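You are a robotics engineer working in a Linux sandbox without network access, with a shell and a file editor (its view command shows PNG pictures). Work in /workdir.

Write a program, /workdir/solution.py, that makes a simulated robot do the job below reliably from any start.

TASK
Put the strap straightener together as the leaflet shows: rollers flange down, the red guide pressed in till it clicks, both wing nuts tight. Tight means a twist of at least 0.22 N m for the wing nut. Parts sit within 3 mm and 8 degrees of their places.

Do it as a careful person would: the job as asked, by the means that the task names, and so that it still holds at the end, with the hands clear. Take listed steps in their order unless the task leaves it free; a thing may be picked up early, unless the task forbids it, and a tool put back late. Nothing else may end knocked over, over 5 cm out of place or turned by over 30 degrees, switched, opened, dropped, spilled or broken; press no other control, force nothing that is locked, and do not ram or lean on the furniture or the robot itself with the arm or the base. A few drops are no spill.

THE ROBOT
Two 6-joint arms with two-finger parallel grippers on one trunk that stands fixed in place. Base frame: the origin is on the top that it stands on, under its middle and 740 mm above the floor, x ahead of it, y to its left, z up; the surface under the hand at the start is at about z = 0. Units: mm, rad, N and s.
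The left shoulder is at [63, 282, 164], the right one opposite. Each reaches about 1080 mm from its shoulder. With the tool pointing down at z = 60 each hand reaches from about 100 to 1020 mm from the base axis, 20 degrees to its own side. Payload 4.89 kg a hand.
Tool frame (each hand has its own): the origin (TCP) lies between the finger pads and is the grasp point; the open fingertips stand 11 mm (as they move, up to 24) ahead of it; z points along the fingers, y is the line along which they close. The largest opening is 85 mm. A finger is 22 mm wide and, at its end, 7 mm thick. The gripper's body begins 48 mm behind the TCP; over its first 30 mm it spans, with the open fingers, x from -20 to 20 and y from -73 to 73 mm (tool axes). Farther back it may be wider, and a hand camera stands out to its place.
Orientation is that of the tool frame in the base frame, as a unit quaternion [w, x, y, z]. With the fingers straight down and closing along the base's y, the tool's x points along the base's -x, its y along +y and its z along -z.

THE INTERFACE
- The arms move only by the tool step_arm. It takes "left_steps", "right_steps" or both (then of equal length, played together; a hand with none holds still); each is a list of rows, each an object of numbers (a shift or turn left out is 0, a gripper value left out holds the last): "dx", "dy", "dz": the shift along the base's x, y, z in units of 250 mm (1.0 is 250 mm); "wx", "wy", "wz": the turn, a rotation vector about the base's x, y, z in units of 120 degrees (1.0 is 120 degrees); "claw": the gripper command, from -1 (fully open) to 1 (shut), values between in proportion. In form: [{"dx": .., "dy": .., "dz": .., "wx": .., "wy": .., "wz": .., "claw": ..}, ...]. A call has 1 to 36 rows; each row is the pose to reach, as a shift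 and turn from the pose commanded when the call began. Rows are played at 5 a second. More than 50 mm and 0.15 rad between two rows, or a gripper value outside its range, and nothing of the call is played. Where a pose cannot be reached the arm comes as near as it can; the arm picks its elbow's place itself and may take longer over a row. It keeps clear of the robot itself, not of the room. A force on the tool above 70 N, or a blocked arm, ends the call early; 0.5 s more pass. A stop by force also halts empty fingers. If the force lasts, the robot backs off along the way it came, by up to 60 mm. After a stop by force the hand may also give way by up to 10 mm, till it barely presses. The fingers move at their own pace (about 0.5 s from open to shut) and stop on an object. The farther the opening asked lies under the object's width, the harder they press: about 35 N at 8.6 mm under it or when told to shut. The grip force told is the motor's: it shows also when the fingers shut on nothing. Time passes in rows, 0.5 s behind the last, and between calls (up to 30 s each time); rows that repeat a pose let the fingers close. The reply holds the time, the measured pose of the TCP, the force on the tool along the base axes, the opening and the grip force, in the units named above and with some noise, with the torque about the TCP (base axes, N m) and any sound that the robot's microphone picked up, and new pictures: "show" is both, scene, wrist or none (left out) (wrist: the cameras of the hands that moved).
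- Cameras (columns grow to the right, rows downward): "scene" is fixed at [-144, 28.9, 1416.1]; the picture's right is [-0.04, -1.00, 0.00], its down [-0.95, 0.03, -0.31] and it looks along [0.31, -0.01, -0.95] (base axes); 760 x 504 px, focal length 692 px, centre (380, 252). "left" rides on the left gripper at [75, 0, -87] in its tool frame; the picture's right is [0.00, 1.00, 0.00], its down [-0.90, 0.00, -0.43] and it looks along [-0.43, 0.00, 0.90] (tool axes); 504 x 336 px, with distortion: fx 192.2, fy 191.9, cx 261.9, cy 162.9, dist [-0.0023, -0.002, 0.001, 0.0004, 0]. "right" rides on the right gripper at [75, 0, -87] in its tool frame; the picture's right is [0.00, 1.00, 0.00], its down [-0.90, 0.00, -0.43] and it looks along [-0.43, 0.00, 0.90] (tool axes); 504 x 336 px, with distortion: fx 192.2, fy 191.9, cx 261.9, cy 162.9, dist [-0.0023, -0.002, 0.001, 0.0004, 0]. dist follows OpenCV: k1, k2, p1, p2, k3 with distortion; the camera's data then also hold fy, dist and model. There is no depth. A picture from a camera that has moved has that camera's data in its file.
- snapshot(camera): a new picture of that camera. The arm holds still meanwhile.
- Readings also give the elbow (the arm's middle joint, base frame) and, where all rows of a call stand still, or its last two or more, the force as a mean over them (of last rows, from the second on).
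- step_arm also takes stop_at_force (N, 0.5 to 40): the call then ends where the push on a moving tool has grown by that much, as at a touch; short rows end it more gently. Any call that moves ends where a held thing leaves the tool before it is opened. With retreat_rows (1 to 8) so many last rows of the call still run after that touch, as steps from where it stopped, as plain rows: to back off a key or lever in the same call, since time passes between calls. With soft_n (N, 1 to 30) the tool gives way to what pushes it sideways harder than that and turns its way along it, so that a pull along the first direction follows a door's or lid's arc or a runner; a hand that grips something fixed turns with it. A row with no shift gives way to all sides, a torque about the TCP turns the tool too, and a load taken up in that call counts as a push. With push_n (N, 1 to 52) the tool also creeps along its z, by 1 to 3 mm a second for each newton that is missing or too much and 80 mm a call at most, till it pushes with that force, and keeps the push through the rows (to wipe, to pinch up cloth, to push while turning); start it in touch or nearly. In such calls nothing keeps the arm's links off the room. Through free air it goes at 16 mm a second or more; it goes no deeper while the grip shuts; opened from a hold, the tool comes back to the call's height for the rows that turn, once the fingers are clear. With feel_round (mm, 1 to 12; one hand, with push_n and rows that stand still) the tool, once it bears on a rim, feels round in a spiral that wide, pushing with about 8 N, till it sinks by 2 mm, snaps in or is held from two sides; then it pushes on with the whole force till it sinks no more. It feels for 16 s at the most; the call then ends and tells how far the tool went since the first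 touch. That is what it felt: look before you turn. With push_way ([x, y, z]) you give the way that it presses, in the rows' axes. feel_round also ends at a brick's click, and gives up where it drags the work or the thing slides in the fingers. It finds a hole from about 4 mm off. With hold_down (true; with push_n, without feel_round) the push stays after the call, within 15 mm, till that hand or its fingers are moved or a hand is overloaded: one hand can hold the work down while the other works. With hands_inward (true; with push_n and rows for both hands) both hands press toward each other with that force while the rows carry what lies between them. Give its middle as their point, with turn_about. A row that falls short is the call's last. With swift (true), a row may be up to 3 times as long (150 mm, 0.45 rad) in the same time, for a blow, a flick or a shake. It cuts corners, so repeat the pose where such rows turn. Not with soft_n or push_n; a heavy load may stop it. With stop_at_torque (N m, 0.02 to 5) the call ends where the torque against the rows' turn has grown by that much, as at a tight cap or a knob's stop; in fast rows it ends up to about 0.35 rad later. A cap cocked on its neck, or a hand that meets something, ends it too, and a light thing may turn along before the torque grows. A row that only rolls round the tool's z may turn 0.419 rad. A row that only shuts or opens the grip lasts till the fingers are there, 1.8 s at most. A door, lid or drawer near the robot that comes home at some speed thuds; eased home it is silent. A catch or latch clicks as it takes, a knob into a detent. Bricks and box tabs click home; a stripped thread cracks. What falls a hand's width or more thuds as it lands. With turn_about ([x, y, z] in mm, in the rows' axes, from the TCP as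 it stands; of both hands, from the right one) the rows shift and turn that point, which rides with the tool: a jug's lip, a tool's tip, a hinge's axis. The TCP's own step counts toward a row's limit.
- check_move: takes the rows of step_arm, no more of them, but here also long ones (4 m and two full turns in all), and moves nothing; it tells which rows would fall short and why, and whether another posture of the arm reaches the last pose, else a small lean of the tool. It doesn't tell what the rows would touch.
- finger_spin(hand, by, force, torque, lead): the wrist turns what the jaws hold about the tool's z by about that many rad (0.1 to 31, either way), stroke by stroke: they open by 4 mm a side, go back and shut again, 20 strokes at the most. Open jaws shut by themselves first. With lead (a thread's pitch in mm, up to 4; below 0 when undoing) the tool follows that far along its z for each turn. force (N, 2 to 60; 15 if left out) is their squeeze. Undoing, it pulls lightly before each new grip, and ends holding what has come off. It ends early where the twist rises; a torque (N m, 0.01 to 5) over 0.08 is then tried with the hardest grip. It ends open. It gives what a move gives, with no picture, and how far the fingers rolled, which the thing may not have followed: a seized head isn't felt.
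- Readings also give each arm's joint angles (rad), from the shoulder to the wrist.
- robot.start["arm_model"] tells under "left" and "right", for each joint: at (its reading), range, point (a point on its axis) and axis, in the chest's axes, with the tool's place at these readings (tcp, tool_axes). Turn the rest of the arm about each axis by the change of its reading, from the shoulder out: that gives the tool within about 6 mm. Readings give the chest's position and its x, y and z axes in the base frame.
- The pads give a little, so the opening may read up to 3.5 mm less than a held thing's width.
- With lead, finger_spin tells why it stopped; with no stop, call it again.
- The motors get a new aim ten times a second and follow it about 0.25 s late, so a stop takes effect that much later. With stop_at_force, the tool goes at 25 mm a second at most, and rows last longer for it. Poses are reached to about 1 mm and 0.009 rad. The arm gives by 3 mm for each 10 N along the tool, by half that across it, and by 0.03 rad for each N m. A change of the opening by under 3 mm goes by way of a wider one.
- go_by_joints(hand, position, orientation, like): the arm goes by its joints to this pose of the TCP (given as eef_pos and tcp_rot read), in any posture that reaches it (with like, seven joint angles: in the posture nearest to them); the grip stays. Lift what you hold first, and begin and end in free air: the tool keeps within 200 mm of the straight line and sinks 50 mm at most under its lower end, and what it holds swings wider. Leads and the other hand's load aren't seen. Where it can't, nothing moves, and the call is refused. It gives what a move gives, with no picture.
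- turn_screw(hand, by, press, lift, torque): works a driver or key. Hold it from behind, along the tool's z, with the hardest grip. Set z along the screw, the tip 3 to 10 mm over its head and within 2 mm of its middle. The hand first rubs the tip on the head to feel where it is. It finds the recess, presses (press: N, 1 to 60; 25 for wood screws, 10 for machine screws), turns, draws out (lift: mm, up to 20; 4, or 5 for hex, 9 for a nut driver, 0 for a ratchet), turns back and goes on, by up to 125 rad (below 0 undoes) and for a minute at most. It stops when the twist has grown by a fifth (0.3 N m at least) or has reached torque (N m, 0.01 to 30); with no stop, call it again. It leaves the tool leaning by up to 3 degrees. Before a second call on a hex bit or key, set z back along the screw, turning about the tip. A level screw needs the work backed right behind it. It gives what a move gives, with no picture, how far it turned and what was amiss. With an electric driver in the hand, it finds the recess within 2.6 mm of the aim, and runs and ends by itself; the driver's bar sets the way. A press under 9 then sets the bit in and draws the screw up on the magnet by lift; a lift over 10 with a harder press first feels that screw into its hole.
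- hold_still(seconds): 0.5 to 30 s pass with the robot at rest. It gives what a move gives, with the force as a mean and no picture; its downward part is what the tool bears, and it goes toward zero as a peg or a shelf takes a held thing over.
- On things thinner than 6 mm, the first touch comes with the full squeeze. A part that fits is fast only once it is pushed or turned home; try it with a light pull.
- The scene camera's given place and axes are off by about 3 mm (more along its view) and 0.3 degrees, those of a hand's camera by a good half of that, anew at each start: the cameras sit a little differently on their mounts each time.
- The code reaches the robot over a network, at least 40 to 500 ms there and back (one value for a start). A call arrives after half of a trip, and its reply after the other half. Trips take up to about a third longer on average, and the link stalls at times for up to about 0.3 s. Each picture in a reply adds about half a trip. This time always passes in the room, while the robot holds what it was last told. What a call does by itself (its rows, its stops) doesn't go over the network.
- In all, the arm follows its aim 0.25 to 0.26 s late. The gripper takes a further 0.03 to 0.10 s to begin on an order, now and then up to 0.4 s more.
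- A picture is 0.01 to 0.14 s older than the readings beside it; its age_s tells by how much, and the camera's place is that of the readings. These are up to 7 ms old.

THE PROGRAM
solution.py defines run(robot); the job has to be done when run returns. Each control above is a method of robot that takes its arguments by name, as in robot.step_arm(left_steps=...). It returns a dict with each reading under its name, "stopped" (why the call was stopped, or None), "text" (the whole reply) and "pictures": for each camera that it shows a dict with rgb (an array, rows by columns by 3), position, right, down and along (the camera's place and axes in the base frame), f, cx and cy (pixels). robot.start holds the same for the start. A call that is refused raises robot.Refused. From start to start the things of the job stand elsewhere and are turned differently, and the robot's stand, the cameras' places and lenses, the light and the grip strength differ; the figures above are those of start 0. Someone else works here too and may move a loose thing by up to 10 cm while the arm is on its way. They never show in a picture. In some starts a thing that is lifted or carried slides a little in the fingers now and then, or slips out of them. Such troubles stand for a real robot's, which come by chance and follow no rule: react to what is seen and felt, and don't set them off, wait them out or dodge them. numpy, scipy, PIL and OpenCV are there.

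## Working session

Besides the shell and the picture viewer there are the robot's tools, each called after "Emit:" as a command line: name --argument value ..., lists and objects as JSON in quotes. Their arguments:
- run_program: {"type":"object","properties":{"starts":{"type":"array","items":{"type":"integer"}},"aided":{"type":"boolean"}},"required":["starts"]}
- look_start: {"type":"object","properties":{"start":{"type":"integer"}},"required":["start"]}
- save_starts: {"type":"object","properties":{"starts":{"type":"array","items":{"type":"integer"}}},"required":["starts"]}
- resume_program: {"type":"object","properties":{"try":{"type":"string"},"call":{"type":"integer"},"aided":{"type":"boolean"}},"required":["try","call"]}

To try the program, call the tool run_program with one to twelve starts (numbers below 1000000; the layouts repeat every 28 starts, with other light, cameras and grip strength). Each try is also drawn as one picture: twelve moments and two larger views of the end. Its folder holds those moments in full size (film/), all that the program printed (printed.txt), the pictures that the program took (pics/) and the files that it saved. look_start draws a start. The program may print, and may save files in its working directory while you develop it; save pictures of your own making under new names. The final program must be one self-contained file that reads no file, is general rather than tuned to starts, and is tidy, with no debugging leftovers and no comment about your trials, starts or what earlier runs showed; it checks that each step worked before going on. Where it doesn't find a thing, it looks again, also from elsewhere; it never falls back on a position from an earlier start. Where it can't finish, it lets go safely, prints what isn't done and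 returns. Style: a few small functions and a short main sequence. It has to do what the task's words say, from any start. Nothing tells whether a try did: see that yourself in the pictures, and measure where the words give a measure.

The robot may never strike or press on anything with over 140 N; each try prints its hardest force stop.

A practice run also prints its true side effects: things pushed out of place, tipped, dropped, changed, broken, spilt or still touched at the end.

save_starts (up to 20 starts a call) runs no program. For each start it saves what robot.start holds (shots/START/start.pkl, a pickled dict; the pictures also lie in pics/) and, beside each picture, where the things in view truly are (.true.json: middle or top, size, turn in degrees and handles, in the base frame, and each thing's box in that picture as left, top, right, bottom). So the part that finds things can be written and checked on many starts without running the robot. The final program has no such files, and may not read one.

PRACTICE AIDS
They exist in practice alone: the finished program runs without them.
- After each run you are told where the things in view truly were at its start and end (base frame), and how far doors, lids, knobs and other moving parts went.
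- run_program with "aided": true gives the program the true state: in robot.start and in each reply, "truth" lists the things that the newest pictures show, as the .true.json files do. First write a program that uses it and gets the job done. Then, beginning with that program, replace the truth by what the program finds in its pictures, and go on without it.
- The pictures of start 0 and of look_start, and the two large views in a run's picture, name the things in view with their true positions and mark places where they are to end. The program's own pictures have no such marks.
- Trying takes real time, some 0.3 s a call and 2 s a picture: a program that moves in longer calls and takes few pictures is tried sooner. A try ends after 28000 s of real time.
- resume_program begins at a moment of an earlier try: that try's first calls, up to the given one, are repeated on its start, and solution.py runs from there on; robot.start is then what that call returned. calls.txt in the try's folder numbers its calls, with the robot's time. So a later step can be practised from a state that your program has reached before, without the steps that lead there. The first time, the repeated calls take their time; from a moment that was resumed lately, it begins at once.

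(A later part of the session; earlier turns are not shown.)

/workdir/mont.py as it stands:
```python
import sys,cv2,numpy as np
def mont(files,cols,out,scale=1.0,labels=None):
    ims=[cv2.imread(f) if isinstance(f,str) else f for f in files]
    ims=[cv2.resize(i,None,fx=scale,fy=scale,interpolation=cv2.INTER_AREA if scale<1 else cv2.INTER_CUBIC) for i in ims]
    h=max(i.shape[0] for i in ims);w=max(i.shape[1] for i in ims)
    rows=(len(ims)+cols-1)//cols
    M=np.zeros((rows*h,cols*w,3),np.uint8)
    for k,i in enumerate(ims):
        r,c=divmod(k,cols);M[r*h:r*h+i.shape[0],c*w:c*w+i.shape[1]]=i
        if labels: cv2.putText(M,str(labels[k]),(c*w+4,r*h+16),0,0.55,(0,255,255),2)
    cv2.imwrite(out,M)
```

View /workdir/v/a.png

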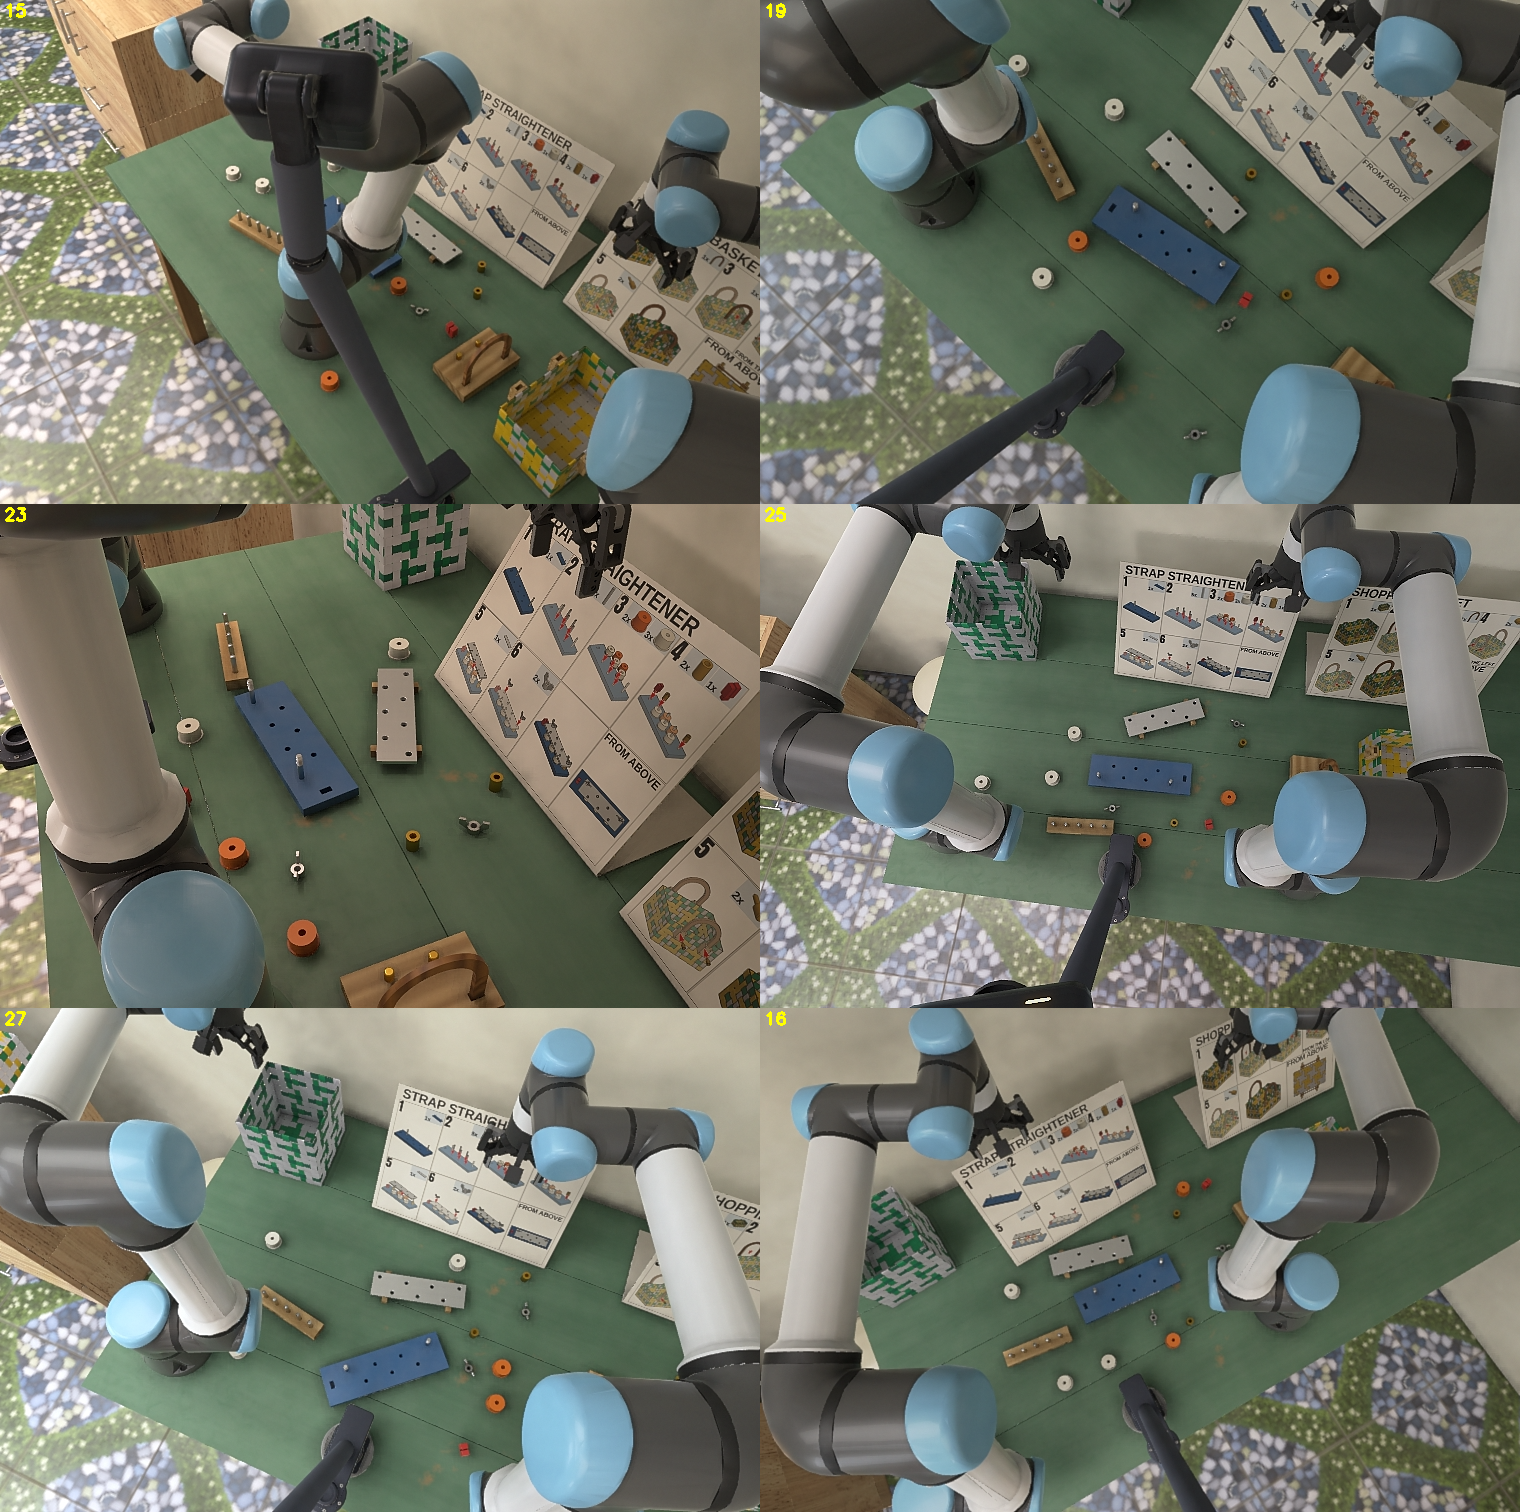

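```bash
cd /workdir; cat > lib0.py <<'E'
import numpy as np, pickle, os, time
from scipy.spatial.transform import Rotation as Rot
def quat(q): return Rot.from_quat([q[1],q[2],q[3],q[0]])
DOWN=Rot.from_quat([0,1,0,0])
def down(yaw=0,pitch=0): return Rot.from_euler('z',yaw,degrees=True)*Rot.from_euler('y',-pitch,degrees=True)*DOWN
class A:
    def __init__(s,robot,h):
        s.r=robot;s.h=h;s.take(robot.start)
    def take(s,o):
        s.o=o;s.p=np.array(o[s.h+'_eef_pos'],float);s.R=quat(o[s.h+'_tcp_rot'])
    def rows(s,p,R,step=45,claw=None,n=None):
        d=np.array(p,float)-s.p;w=(R*s.R.inv()).as_rotvec()
        n=n or int(max(1,np.ceil(np.linalg.norm(d)/step),np.ceil(np.linalg.norm(w)/0.14)))
        out=[]
        for i in range(1,n+1):
            a=d*i/n/250;b=w*i/n/np.radians(120)
            r=dict(dx=a[0],dy=a[1],dz=a[2],wx=b[0],wy=b[1],wz=b[2])
            if claw is not None:r['claw']=claw
            out.append({k:float(v) for k,v in r.items()})
        return out
    def go(s,p,R=None,step=45,claw=None,n=None,**k):
        R=s.R if R is None else R
        o=s.r.step_arm(**{s.h+'_steps':s.rows(p,R,step,claw,n)},**k);s.take(o)
        print(s.h,'go',np.round(p,1),'->',s.p,'err',np.round(np.degrees((s.R*R.inv()).as_rotvec()),2),'F',o[s.h+'_contact_force'],'w',o[s.h+'_width'],o['stopped'],'t',o['clock'])
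        return o
    def snap(s,name):
        o=s.r.snapshot(camera=s.h)
        pickle.dump(o,open(name+'.pkl','wb'))
        return o
E
cat lib0.py > solution.py; cat >> solution.py <<'E'
def run(robot):
    print(os.getcwd(), os.listdir('.'), [a for a in dir(robot) if not a.startswith('_')])
    L=A(robot,'left');R=A(robot,'right')
    R.go([450,-200,330])
    for i,(p,r) in enumerate([([440,-100,200],down(0,35)),([490,-200,225],down(0,35)),([490,-60,225],down(0,35)),([450,-60,120],down(0,35)),([450,-190,120],down(0,35))]):
        R.go(p,r);o=R.snap(f'leaf{i}')
    print(o['text'],o.keys())
    R.go([300,-150,200],down())
    for i,(p,r) in enumerate([([264,-31,200],down()),([264,-31,100],down()),([264,-31,100],down(90)),([368,-47,70],down()),([438,-66,60],down()),([386,-223,50],down()),([385,-323,50],down()),([148,-156,50],down())]):
        R.go(p,r);R.snap(f'part{i}')
    L.go([450,250,330]);L.go([200,230,200]);L.snap('l0');L.go([200,230,80]);L.snap('l1');L.go([410,146,80]);L.go([410,146,50]);L.snap('l2')
E
```

```text
(no output)
```

Emit:
run_program --starts '[0]' --aided true

```text
start 0: the program ran to its end; ended at 35 s after 36 calls; force stops 0; side effects: none; picture: runs/004_start0/film.png
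truly, at the start (base frame, mm): straightener base middle [264.0, -31.0, 30.0], turned -93.0 degrees; axle middle [197.0, 259.0, 28.0], turned -89.0 degrees; roller middle [117.0, 26.0, 11.0], turned -136.0 degrees; roller middle [147.0, -238.0, 11.0], turned -100.0 degrees; axle middle [199.0, 199.0, 28.0], turned -89.0 degrees; roller middle [410.0, 146.0, 11.0], turned 153.0 degrees; roller middle [385.0, -323.0, 11.0], turned -19.0 degrees; roller middle [551.0, 156.0, 11.0], turned 13.0 degrees; brass spacer middle [89.0, -220.0, 11.0], turned 48.0 degrees; brass spacer middle [148.0, -156.0, 11.0], turned -176.0 degrees; cover plate middle [368.0, -47.0, 17.0], turned -88.0 degrees; wing nut middle [230.0, -255.0, 10.0], turned -148.0 degrees; wing nut middle [386.0, -223.0, 10.0], turned 141.0 degrees; strap guide middle [438.0, -66.0, 17.0], turned 20.0 degrees; woven hamper middle [600.0, 400.0, 90.0], turned -85.0 degrees; leaflet middle [581.0, -100.0, 133.0], turned -86.0 degrees
truly, at the end (base frame, mm): straightener base middle [264.0, -31.0, 30.0], turned -93.0 degrees; axle middle [197.0, 259.0, 28.0], turned -89.0 degrees; roller middle [117.0, 26.0, 11.0], turned -136.0 degrees; roller middle [147.0, -238.0, 11.0], turned -100.0 degrees; axle middle [199.0, 199.0, 28.0], turned -89.0 degrees; roller middle [410.0, 146.0, 11.0], turned 153.0 degrees; roller middle [385.0, -323.0, 11.0], turned -19.0 degrees; roller middle [551.0, 156.0, 11.0], turned 13.0 degrees; brass spacer middle [89.0, -220.0, 11.0], turned 48.0 degrees; brass spacer middle [148.0, -156.0, 11.0], turned -176.0 degrees; cover plate middle [368.0, -47.0, 17.0], turned -88.0 degrees; wing nut middle [386.0, -223.0, 10.0], turned 141.0 degrees; strap guide middle [438.0,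 -66.0, 17.0], turned 20.0 degrees; plate rest middle [367.0, -47.0, 7.0], turned -88.0 degrees; axle holder middle [199.0, 199.0, 10.0], turned -89.0 degrees; brass pin middle [285.0, -415.0, 23.0], turned -90.0 degrees
/workdir/runs/004_start0 ['.link', 'solution.py', 'printed.txt', 'pics'] ['Refused', 'start']
right go [ 450 -200  330] -> [ 450.2 -198.9  328.6] err [-0.11 -0.23  0.  ] F [0.9, -0.2, -0.6] w 85.0 None t 1.4
right go [ 440 -100  200] -> [ 439.3 -101.3  205.4] err [-0.07  0.45 -0.14] F [0.1, -0.1, 0.1] w 85.0 None t 3.0
right go [ 490 -200  225] -> [ 489.2 -201.   221.5] err [ 0.29 -0.06  0.21] F [1.5, -0.1, 0.2] w 85.0 None t 4.4
right go [490 -60 225] -> [493.1 -58.5 223.5] err [-0.07 -0.17 -0.14] F [-0.1, -0.3, 0.2] w 85.0 None t 6.2
right go [450 -60 120] -> [445.4 -59.7 122.5] err [-0.07 -0.28 -0.14] F [-1.0, -0.3, -0.2] w 85.0 None t 7.6
right go [ 450 -190  120] -> [ 451.7 -191.2  121.6] err [0.19 0.2  0.54] F [1.0, 0.2, -0.5] w 85.0 None t 9.0
taken dict_keys(['stopped', 'text', 'taken', 'truth', 'pictures'])
right go [ 300 -150  200] -> [ 300.4 -150.3  198.7] err [-0.46 -0.23  0.  ] F [-0.1, -0.1, 0.2] w 85.0 None t 10.9
right go [264 -31 200] -> [260.7 -27.8 198.6] err [-0.11  0.34  0.  ] F [-0.4, -0.6, -0.4] w 85.0 None t 12.3
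right go [264 -31 100] -> [266.5 -34.1 100.5] err [0.34 0.11 0.  ] F [-0.2, -0.9, 0.2] w 85.0 None t 13.7
right go [264 -31 100] -> [265.3 -29.9  99.4] err [ 0.32 -0.16 -0.08] F [0.1, 0.7, -0.3] w 85.0 None t 16.9
right go [368 -47  70] -> [370.2 -47.8  69.5] err [0.23 0.46 0.11] F [0.2, 0.0, -0.3] w 85.0 None t 20.0
right go [438 -66  60] -> [436.  -66.   58.7] err [-0.23 -0.11 -0.34] F [-1.2, 0.3, 0.8] w 85.0 None t 21.2
right go [ 386 -223   50] -> [ 384.7 -223.4   53. ] err [ 0.34 -0.23  0.34] F [0.4, 0.0, 0.5] w 85.0 None t 22.8
right go [ 385 -323   50] -> [ 384.8 -322.2   48.6] err [ 0.   -0.11 -0.23] F [-0.4, 0.1, -0.4] w 85.0 None t 24.2
right go [ 148 -156   50] -> [ 148.3 -154.3   51.4] err [-0.34 -0.23 -0.23] F [-0.1, 0.6, 0.0] w 85.0 None t 26.6
left go [450 250 330] -> [447.2 251.8 331.4] err [ 0.11 -0.34  0.  ] F [-0.3, 0.4, -0.7] w 85.6 None t 28.4
left go [200 230 200] -> [204.4 225.3 198.4] err [-0.11  0.23 -0.  ] F [0.1, -0.3, 0.5] w 85.6 None t 30.6
left go [200 230  80] -> [200.2 231.4  78.9] err [0.   0.23 0.  ] F [0.7, -0.6, 0.1] w 85.6 None t 31.9
left go [410 146  80] -> [410.1 147.6  83.1] err [ 0.11  0.23 -0.  ] F [-0.1, -0.3, -0.5] w 85.6 None t 33.9
left go [410 146  50] -> [409.9 146.3  49.1] err [-0.11 -0.34  0.  ] F [0.4, 0.2, 1.1] w 85.6 None t 34.7
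```

```bash
cd /workdir; ls runs/004_start0 runs/004_start0/pics; cat runs/004_start0/calls.txt | head -8; python3 -c "
from mont import *
import glob,pickle
D='runs/004_start0/'
def im(n):
    o=pickle.load(open(D+n+'.pkl','rb'));p=list(o['pictures'].values())[0];return np.ascontiguousarray(p['rgb'][::-1,::-1,::-1])
mont([im(f'leaf{i}') for i in range(1,5)],2,'v/a.png',2)
o=pickle.load(open(D+'part1.pkl','rb'));print(o['taken'],o['truth'],{k:v for k,v in o['pictures']['right'].items() if k!='rgb'})
"
```

```text
runs/004_start0:
calls.txt
film
film.png
l0.pkl
l1.pkl
l2.pkl
leaf0.pkl
leaf1.pkl
leaf2.pkl
leaf3.pkl
leaf4.pkl
part0.pkl
part1.pkl
part2.pkl
part3.pkl
part4.pkl
part5.pkl
part6.pkl
part7.pkl
pics
printed.txt
solution.py

runs/004_start0/pics:
000_left.json
000_left.png
000_right.json
000_right.png
000_scene.json
000_scene.png
003_right.json
003_right.png
005_right.json
005_right.png
008_right.json
008_right.png
010_right.json
010_right.png
012_right.json
012_right.png
016_right.json
016_right.png
018_right.json
018_right.png
020_right.json
020_right.png
023_right.json
023_right.png
025_right.json
025_right.png
027_right.json
027_right.png
029_right.json
029_right.png
032_right.json
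032_right.png
035_left.json
035_left.png
038_left.json
038_left.png
041_left.json
041_left.png
1 1.4 s step_arm
2 3.0 s step_arm
3 3.1 s snapshot
4 4.4 s step_arm
5 4.5 s snapshot
6 6.2 s step_arm
7 6.3 s snapshot
8 7.6 s step_arm
 [{'name': 'straightener base', 'centre': [264.0, -31.0, 30.0], 'size': [255.0, 80.0, 60.0], 'yaw': -93.0, 'tilt': 0, 'foot_top_z': [0.0, 60.0]}, {'name': 'axle', 'centre': [197.0, 259.0, 28.0], 'size': [8.0, 8.0, 46.0], 'yaw': -89.0, 'tilt': 0, 'foot_top_z': [5.0, 51.0]}, {'name': 'roller', 'centre': [117.0, 26.0, 11.0], 'size': [36.0, 34.0, 21.0], 'yaw': -136.0, 'tilt': 0, 'foot_top_z': [0.0, 21.0]}, {'name': 'roller', 'centre': [147.0, -238.0, 11.0], 'size': [36.0, 34.0, 21.0], 'yaw': -100.0, 'tilt': 0, 'foot_top_z': [0.0, 21.0]}, {'name': 'axle', 'centre': [199.0, 199.0, 28.0], 'size': [8.0, 8.0, 46.0], 'yaw': -89.0, 'tilt': 0, 'foot_top_z': [5.0, 51.0]}, {'name': 'roller', 'centre': [410.0, 146.0, 11.0], 'size': [36.0, 34.0, 21.0], 'yaw': 153.0, 'tilt': 0, 'foot_top_z': [0.0, 21.0]}, {'name': 'axle', 'centre': [199.0, 169.0, 28.0], 'size': [8.0, 8.0, 46.0], 'yaw': -89.0, 'tilt': 0, 'foot_top_z': [5.0, 51.0]}, {'name': 'roller', 'centre': [385.0, -323.0, 11.0], 'size': [36.0, 34.0, 21.0], 'yaw': -19.0, 'tilt': 0, 'foot_top_z': [0.0, 21.0]}, {'name': 'axle', 'centre': [200.0, 139.0, 28.0], 'size': [8.0, 8.0, 46.0], 'yaw': -89.0, 'tilt': 0, 'foot_top_z': [5.0, 51.0]}, {'name': 'roller', 'centre': [551.0, 156.0, 11.0], 'size': [36.0, 34.0, 21.0], 'yaw': 13.0, 'tilt': 0, 'foot_top_z': [0.0, 21.0]}, {'name': 'brass spacer', 'centre': [89.0, -220.0, 11.0], 'size': [17.0, 16.0, 22.0], 'yaw': 48.0, 'tilt': 0, 'foot_top_z': [0.0, 22.0]}, {'name': 'brass spacer', 'centre': [148.0, -156.0, 11.0], 'size': [17.0, 16.0, 22.0], 'yaw': -176.0, 'tilt': 0, 'foot_top_z':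 [0.0, 22.0]}, {'name': 'cover plate', 'centre': [368.0, -47.0, 17.0], 'size': [204.0, 55.0, 6.0], 'yaw': -88.0, 'tilt': 0, 'foot_top_z': [14.0, 20.0]}, {'name': 'wing nut', 'centre': [230.0, -255.0, 10.0], 'size': [38.0, 15.0, 20.0], 'yaw': -148.0, 'tilt': 0, 'foot_top_z': [0.0, 20.0]}, {'name': 'wing nut', 'centre': [386.0, -223.0, 10.0], 'size': [38.0, 15.0, 20.0], 'yaw': 141.0, 'tilt': 0, 'foot_top_z': [0.0, 20.0]}, {'name': 'strap guide', 'centre': [438.0, -66.0, 17.0], 'size': [14.0, 22.0, 33.0], 'yaw': 20.0, 'tilt': 0, 'foot_top_z': [0.0, 33.0]}] {'position': array([192.6, -34.4, 188.8]), 'right': array([0.001 , 1.    , 0.0069]), 'down': array([ 0.9025, -0.004 ,  0.4305]), 'along': array([ 0.4305,  0.0058, -0.9025]), 'f': 192.2, 'cx': 261.9, 'cy': 162.9, 'fy': 191.9, 'dist': array([-0.0023, -0.002 ,  0.001 ,  0.0004,  0.    ]), 'model': 'radial', 'age_s': 0.018}
```

View /workdir/v/a.png

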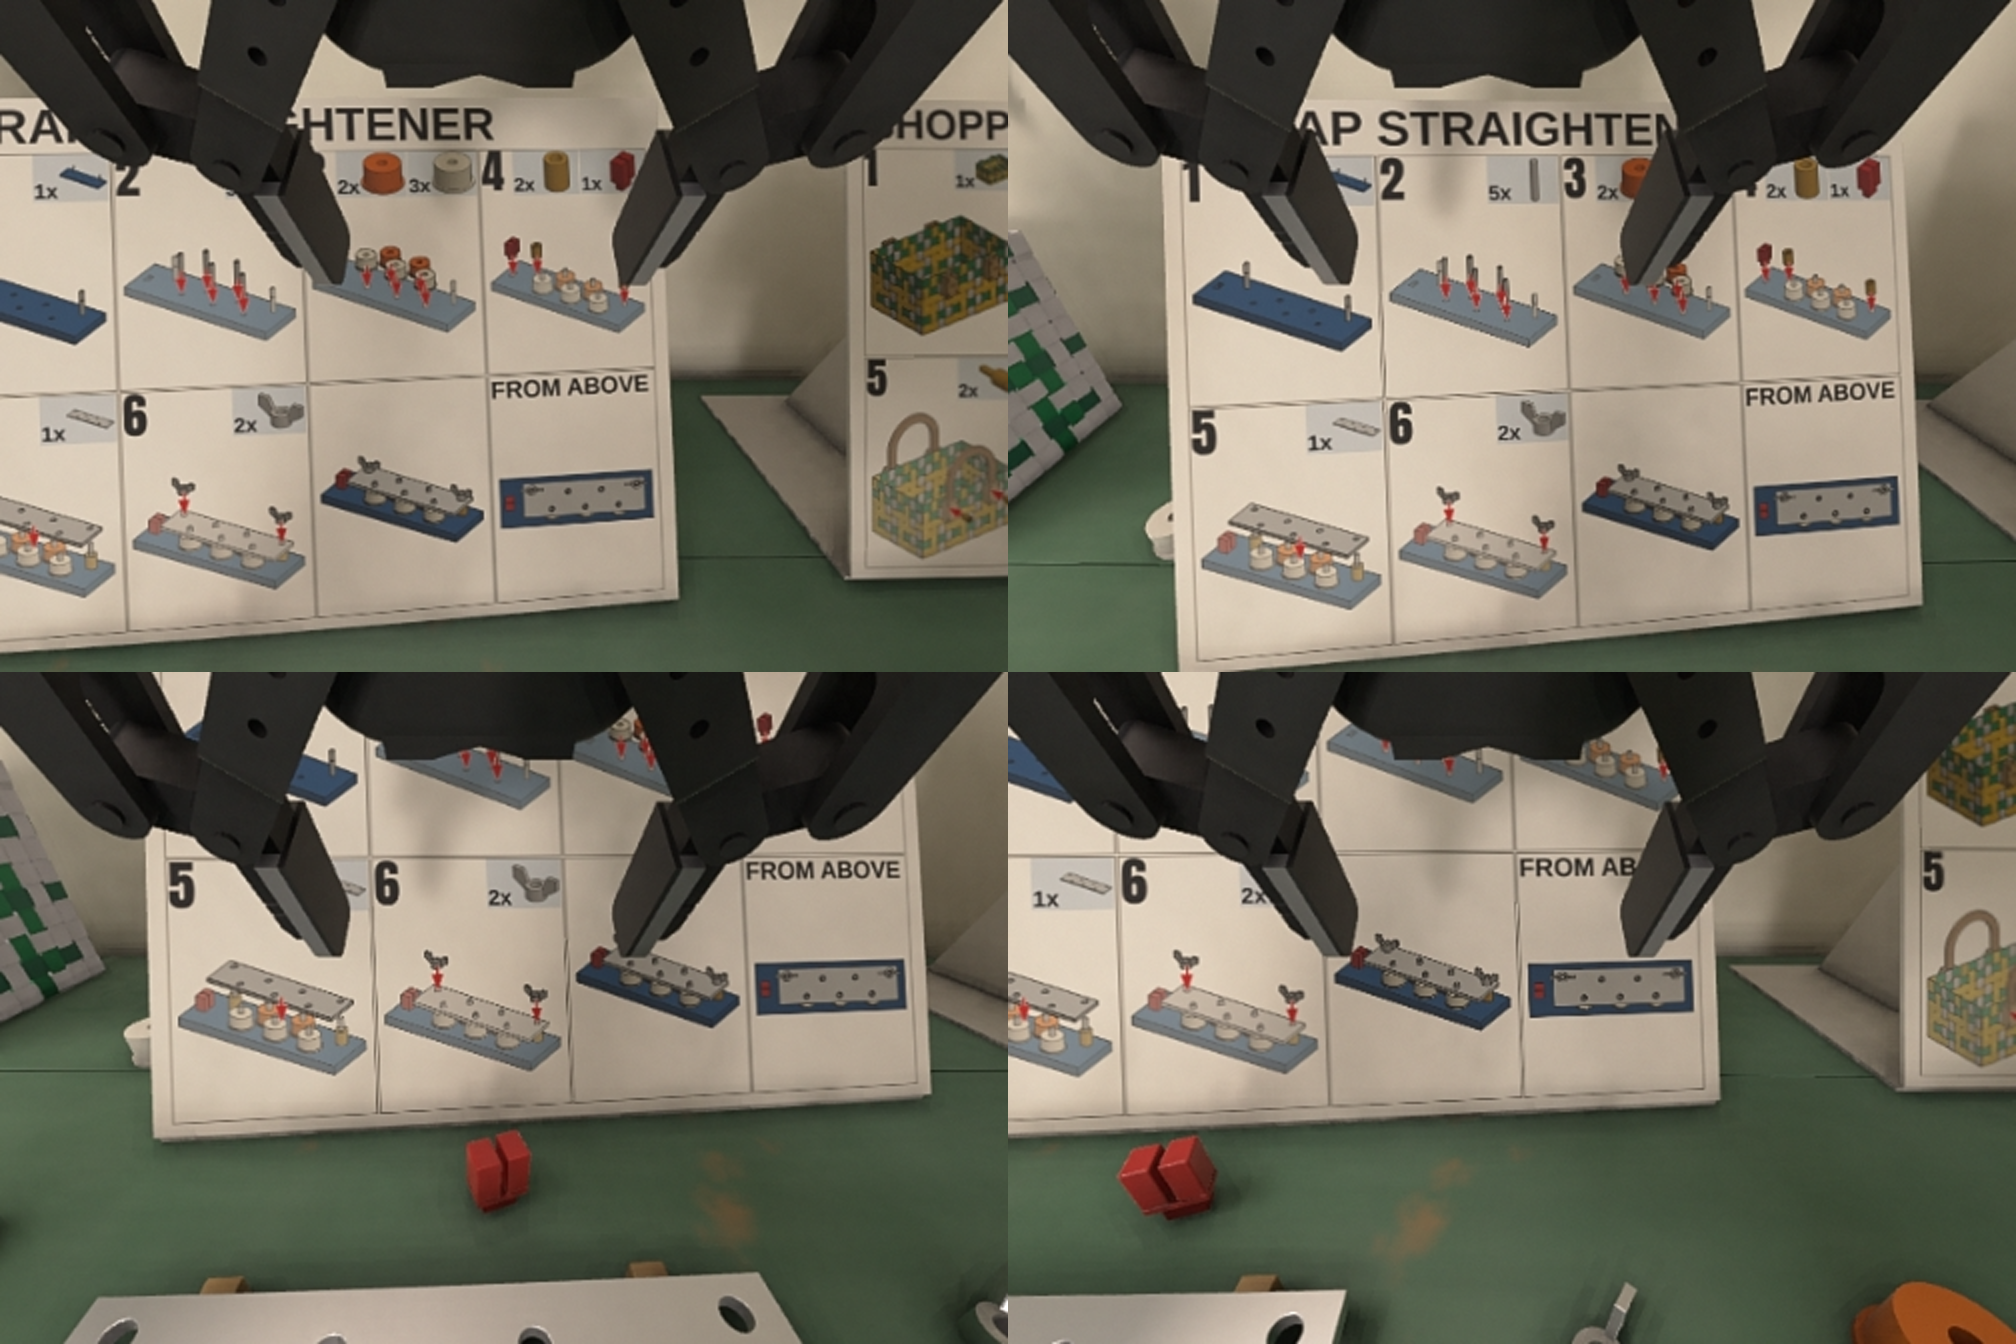

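```bash
cd /workdir; python3 -c "
from mont import *
import glob,pickle
D='runs/004_start0/'
def im(n):
    o=pickle.load(open(D+n+'.pkl','rb'));p=list(o['pictures'].values())[0];return np.ascontiguousarray(p['rgb'][::-1,::-1,::-1])
mont([im(f'part{i}') for i in range(8)]+[im(f'l{i}') for i in range(3)],3,'v/a.png',1.3)
"
```

```text
(no output)
```

View /workdir/v/a.png

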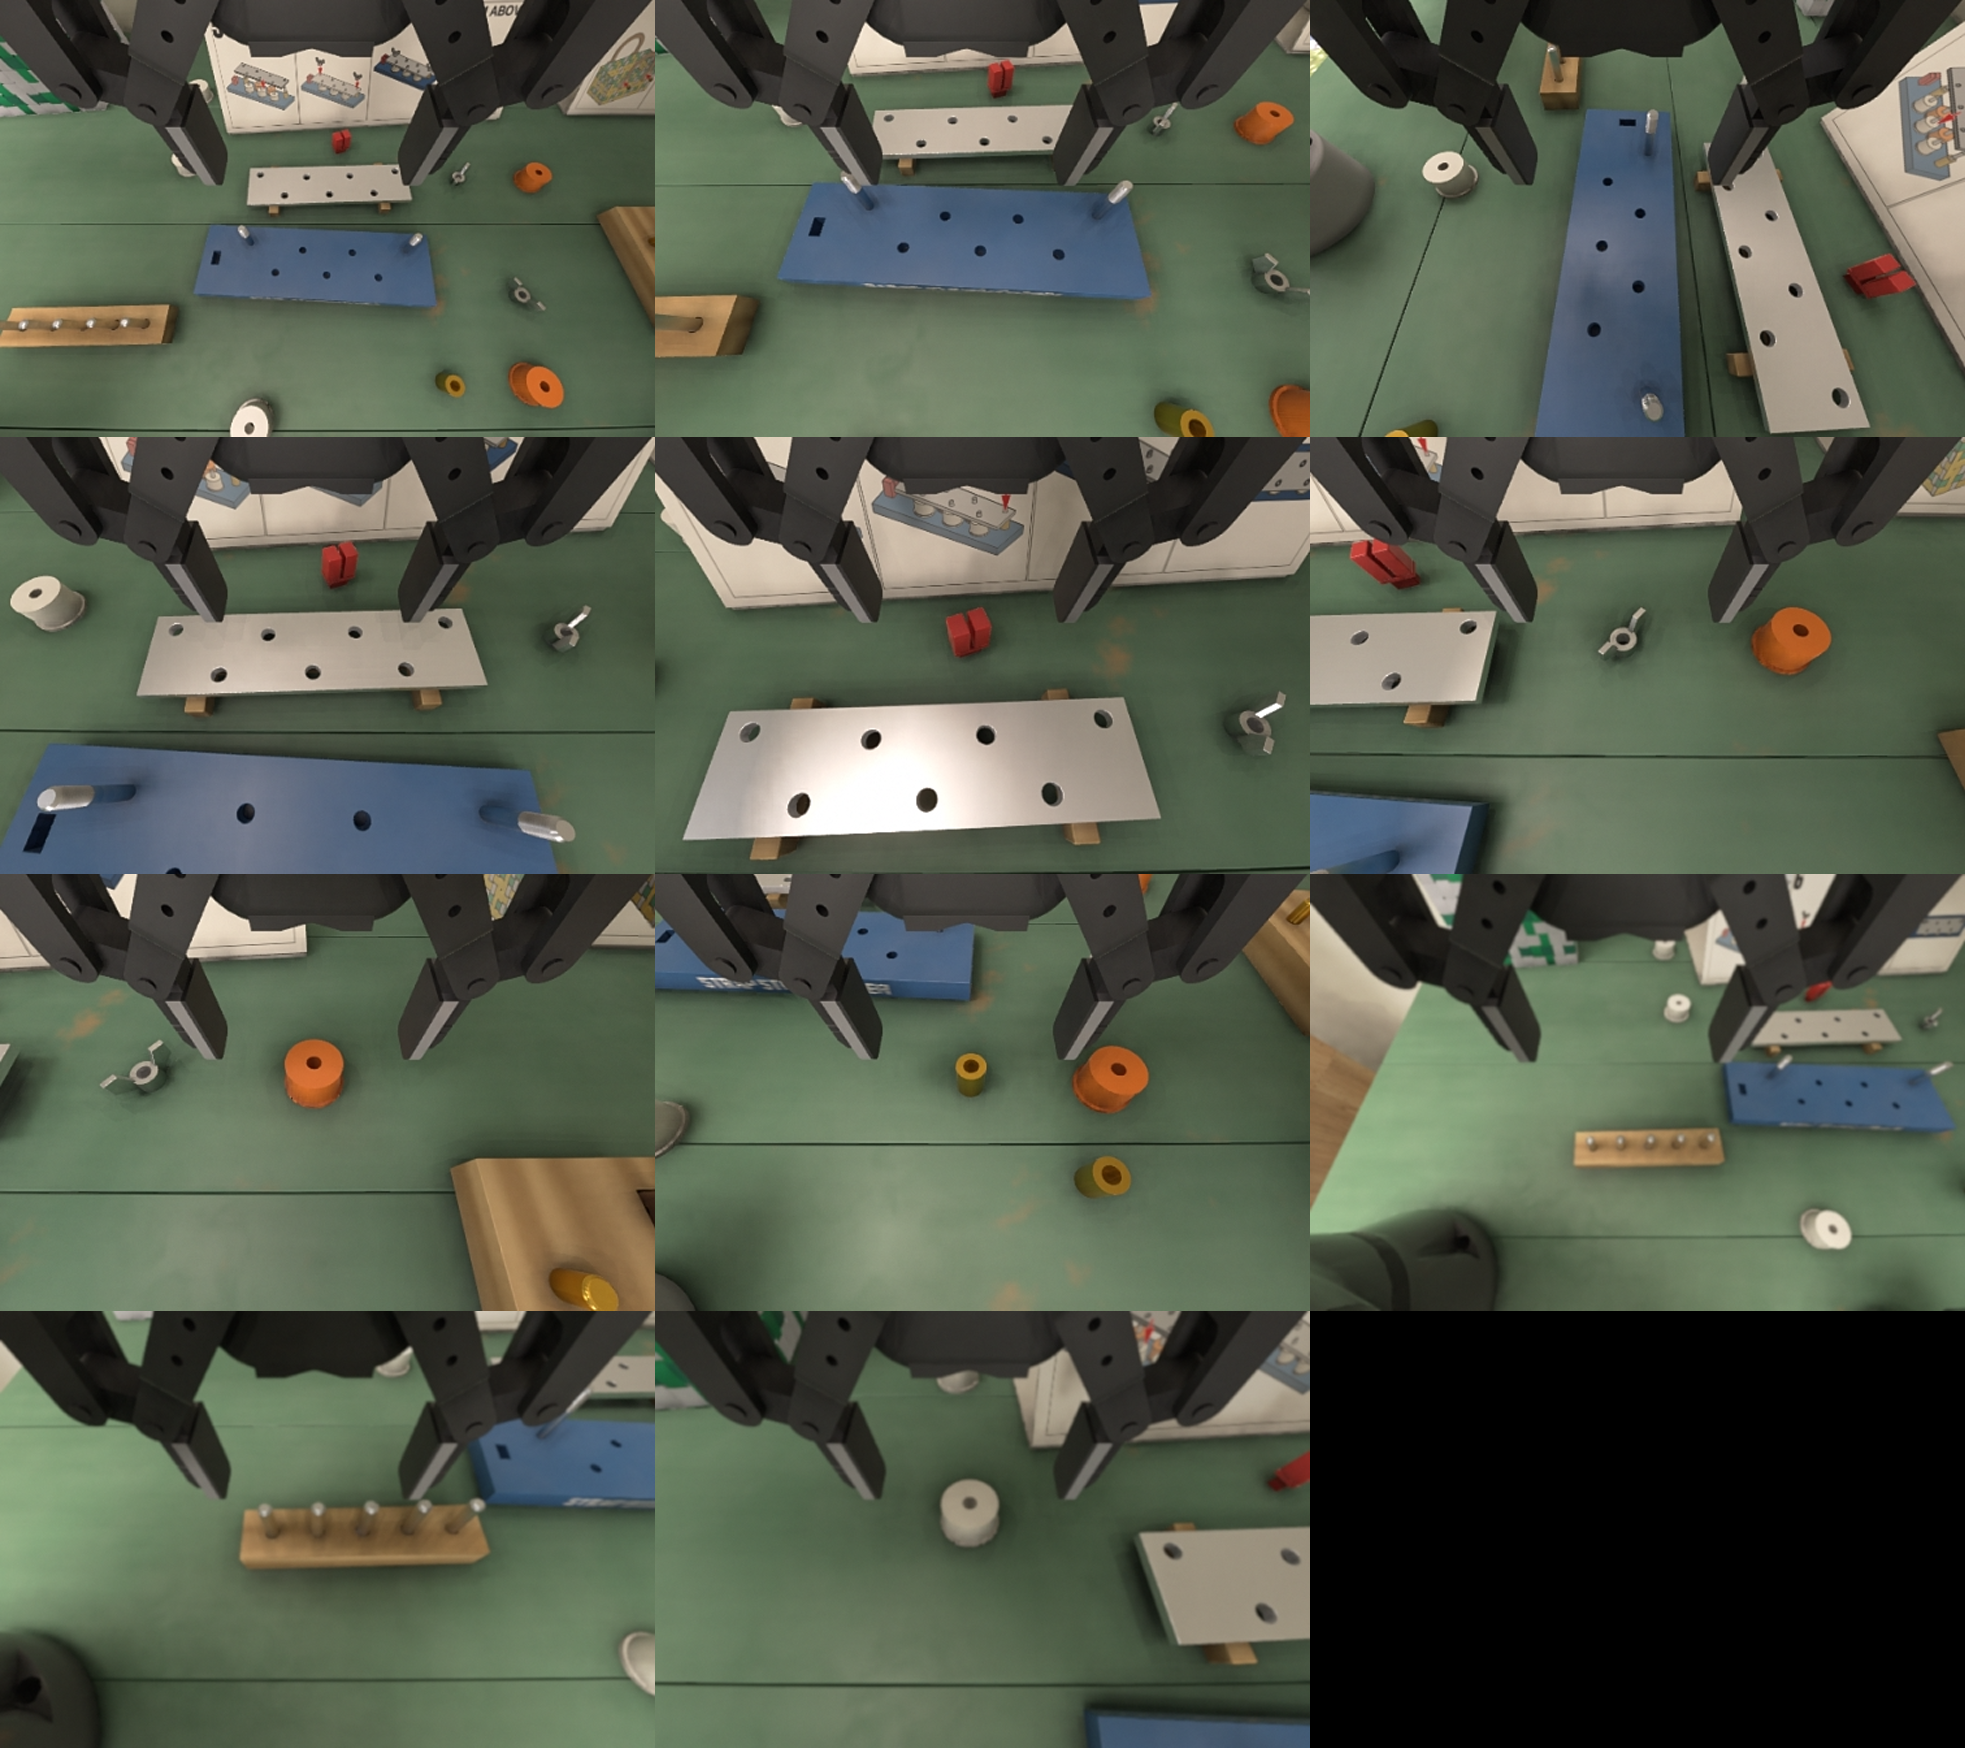

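View /workdir/runs/004_start0/film.png

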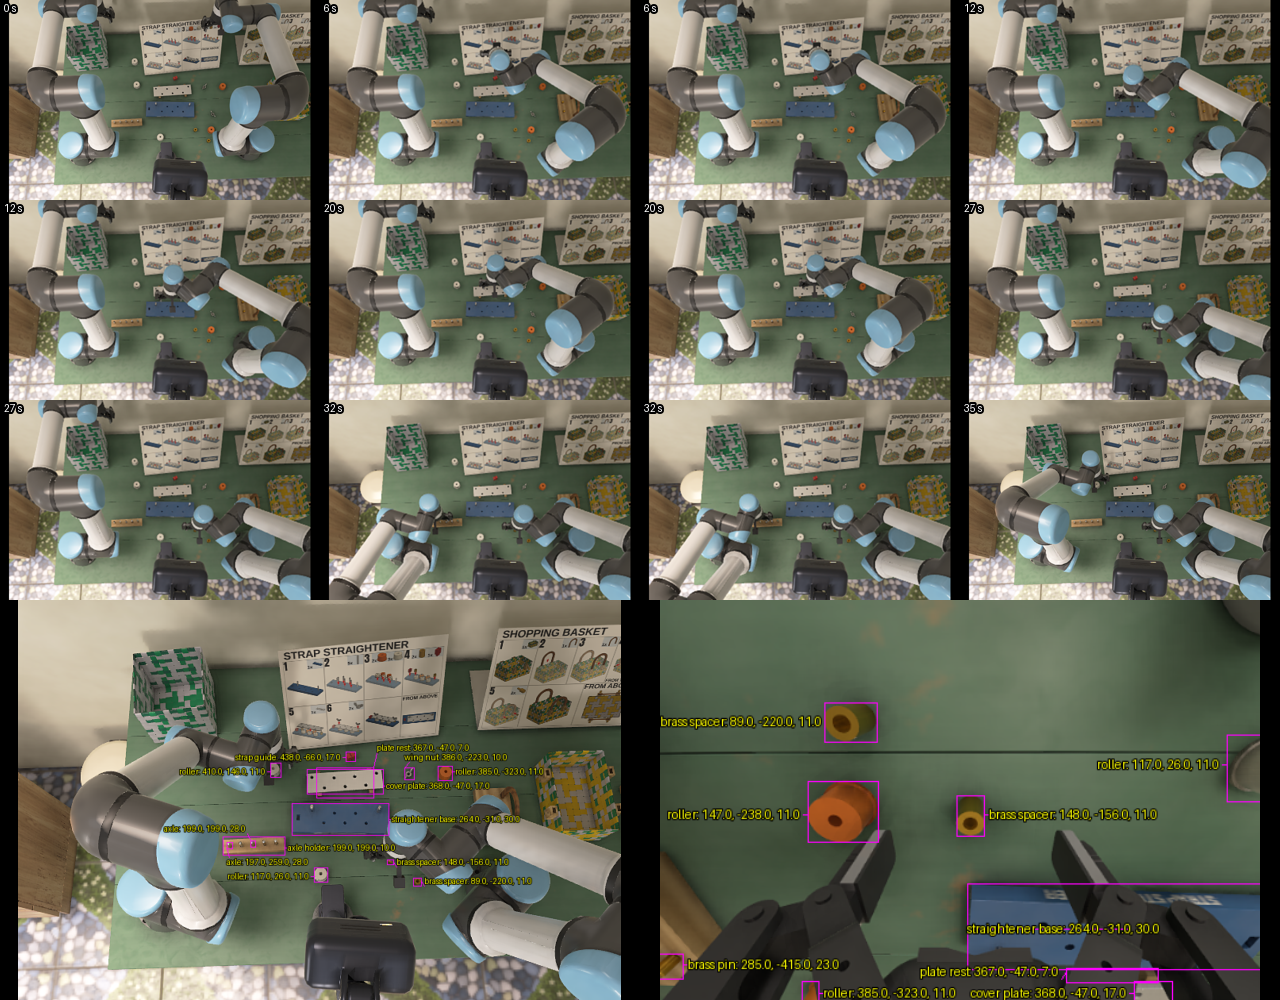

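```bash
cd /workdir; cat > lib0.py <<'E'
import numpy as np, pickle, os, time
from scipy.spatial.transform import Rotation as Rot
def quat(q): return Rot.from_quat([q[1],q[2],q[3],q[0]])
DOWN=Rot.from_quat([0,1,0,0])
def down(yaw=0,pitch=0): return Rot.from_euler('z',yaw,degrees=True)*Rot.from_euler('y',-pitch,degrees=True)*DOWN
class A:
    def __init__(s,robot,h):
        s.r=robot;s.h=h;s.take(robot.start);s.cp=s.p.copy();s.cR=s.R
    def take(s,o):
        s.o=o;s.p=np.array(o[s.h+'_eef_pos'],float);s.R=quat(o[s.h+'_tcp_rot'])
    def rows(s,p,R,step=45,claw=None,n=None,hold=0):
        d=np.array(p,float)-s.cp;w=(R*s.cR.inv()).as_rotvec()
        n=n or int(max(1,np.ceil(np.linalg.norm(d)/step),np.ceil(np.linalg.norm(w)/0.14)))
        out=[]
        for i in list(range(1,n+1))+[n]*hold:
            a=d*i/n/250;b=w*i/n/np.radians(120)
            r=dict(dx=a[0],dy=a[1],dz=a[2],wx=b[0],wy=b[1],wz=b[2])
            if claw is not None:r['claw']=claw
            out.append({k:float(v) for k,v in r.items()})
        return out
    def rep(s,tag):
        o=s.o
        print(s.h[0],tag,np.round(s.cp,1),'err',np.round(s.p-s.cp,1),np.round(np.degrees((s.R*s.cR.inv()).as_rotvec()),1),'F',o[s.h+'_contact_force'],'w',o[s.h+'_width'],o['stopped'],'t',o['clock'])
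    def go(s,p=None,R=None,step=45,claw=None,n=None,hold=0,quiet=False,**k):
        R=s.cR if R is None else R
        p=s.cp if p is None else p
        o=s.r.step_arm(**{s.h+'_steps':s.rows(p,R,step,claw,n,hold)},**k);s.take(o)
        s.cp=np.array(p,float);s.cR=R
        if not quiet or o['stopped']: s.rep('go')
        return o
    def still(s,t=0.5):
        s.take(s.r.hold_still(seconds=t));s.rep('still')
    def snap(s,name):
        o=s.r.snapshot(camera=s.h)
        o['last']={k:v for k,v in s.o.items() if k!='pictures'}
        pickle.dump(o,open(name+'.pkl','wb'))
        return o
E
cat lib0.py > solution.py; cat >> solution.py <<'E'
def run(robot):
    L=A(robot,'left');R=A(robot,'right')
    R.go([450,-200,330]);R.still();R.still()
    R.go([264,-31,100]);R.still();R.still()
    for d in ([.3,0,0],[.3,0,0],[.3,0,0],[-.3,0,0],[-.3,0,0],[-.3,0,0],[0,.5,0],[0,.5,0],[0,-.5,0],[0,-.5,0],[0,0,.5],[0,0,-.5],[0,0,-10],[0,0,10]):
        R.go(R.cp+d)
    R.still()
    k=0
    for yaw in (0,60,120,170,90,-60,-120):
      for z,off,pitch in ((80,30,0),(130,50,0),(80,60,-20)):
        c=np.array([264,-31,z])+Rot.from_euler('z',yaw,degrees=True).apply([off,0,0])
        R.go(c,down(yaw,pitch),hold=3);R.snap(f'b{k}');k+=1
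      if yaw==90: R.go(None,down(0),quiet=True)
    R.go([330,-47,100],down(0),hold=3)
    k=0
    for yaw,off in ((0,30),(80,40),(-80,40)):
        c=np.array([368,-47,50])+Rot.from_euler('z',yaw,degrees=True).apply([off,0,0])
        R.go(c,down(yaw,0),hold=3,quiet=True);R.snap(f'c{k}');k+=1
    R.go([380,-150,120],down(0),quiet=True)
    for nm,xy,yaws in (('g',[438,-66],(20,-70)),('n',[386,-223],(-39,51)),('r',[385,-323],(0,)),('s',[148,-156],(0,))):
        k=0
        for yaw in yaws:
            for z,off,pitch in ((45,30,0),(45,-10,25)):
                c=np.array([*xy,z])+Rot.from_euler('z',yaw,degrees=True).apply([off if nm!='g' else min(off,0),0,0])
                R.go(c+[0,0,60],down(yaw,pitch),quiet=True)
                R.go(c+[0,0,15*(nm=='g')],hold=3,claw=-1,quiet=True);R.snap(f'{nm}{k}');k+=1
                R.go(c+[0,0,60],quiet=True)
    R.go([200,0,130],down(0),quiet=True)
    for k,(c,yaw,pitch) in enumerate([([220,199,90],0,0),([190,199,80],0,25),([199,220,90],90,0)]):
        R.go(c,down(yaw,pitch),hold=3,quiet=True);R.snap(f'a{k}')
E
```

```text
(no output)
```

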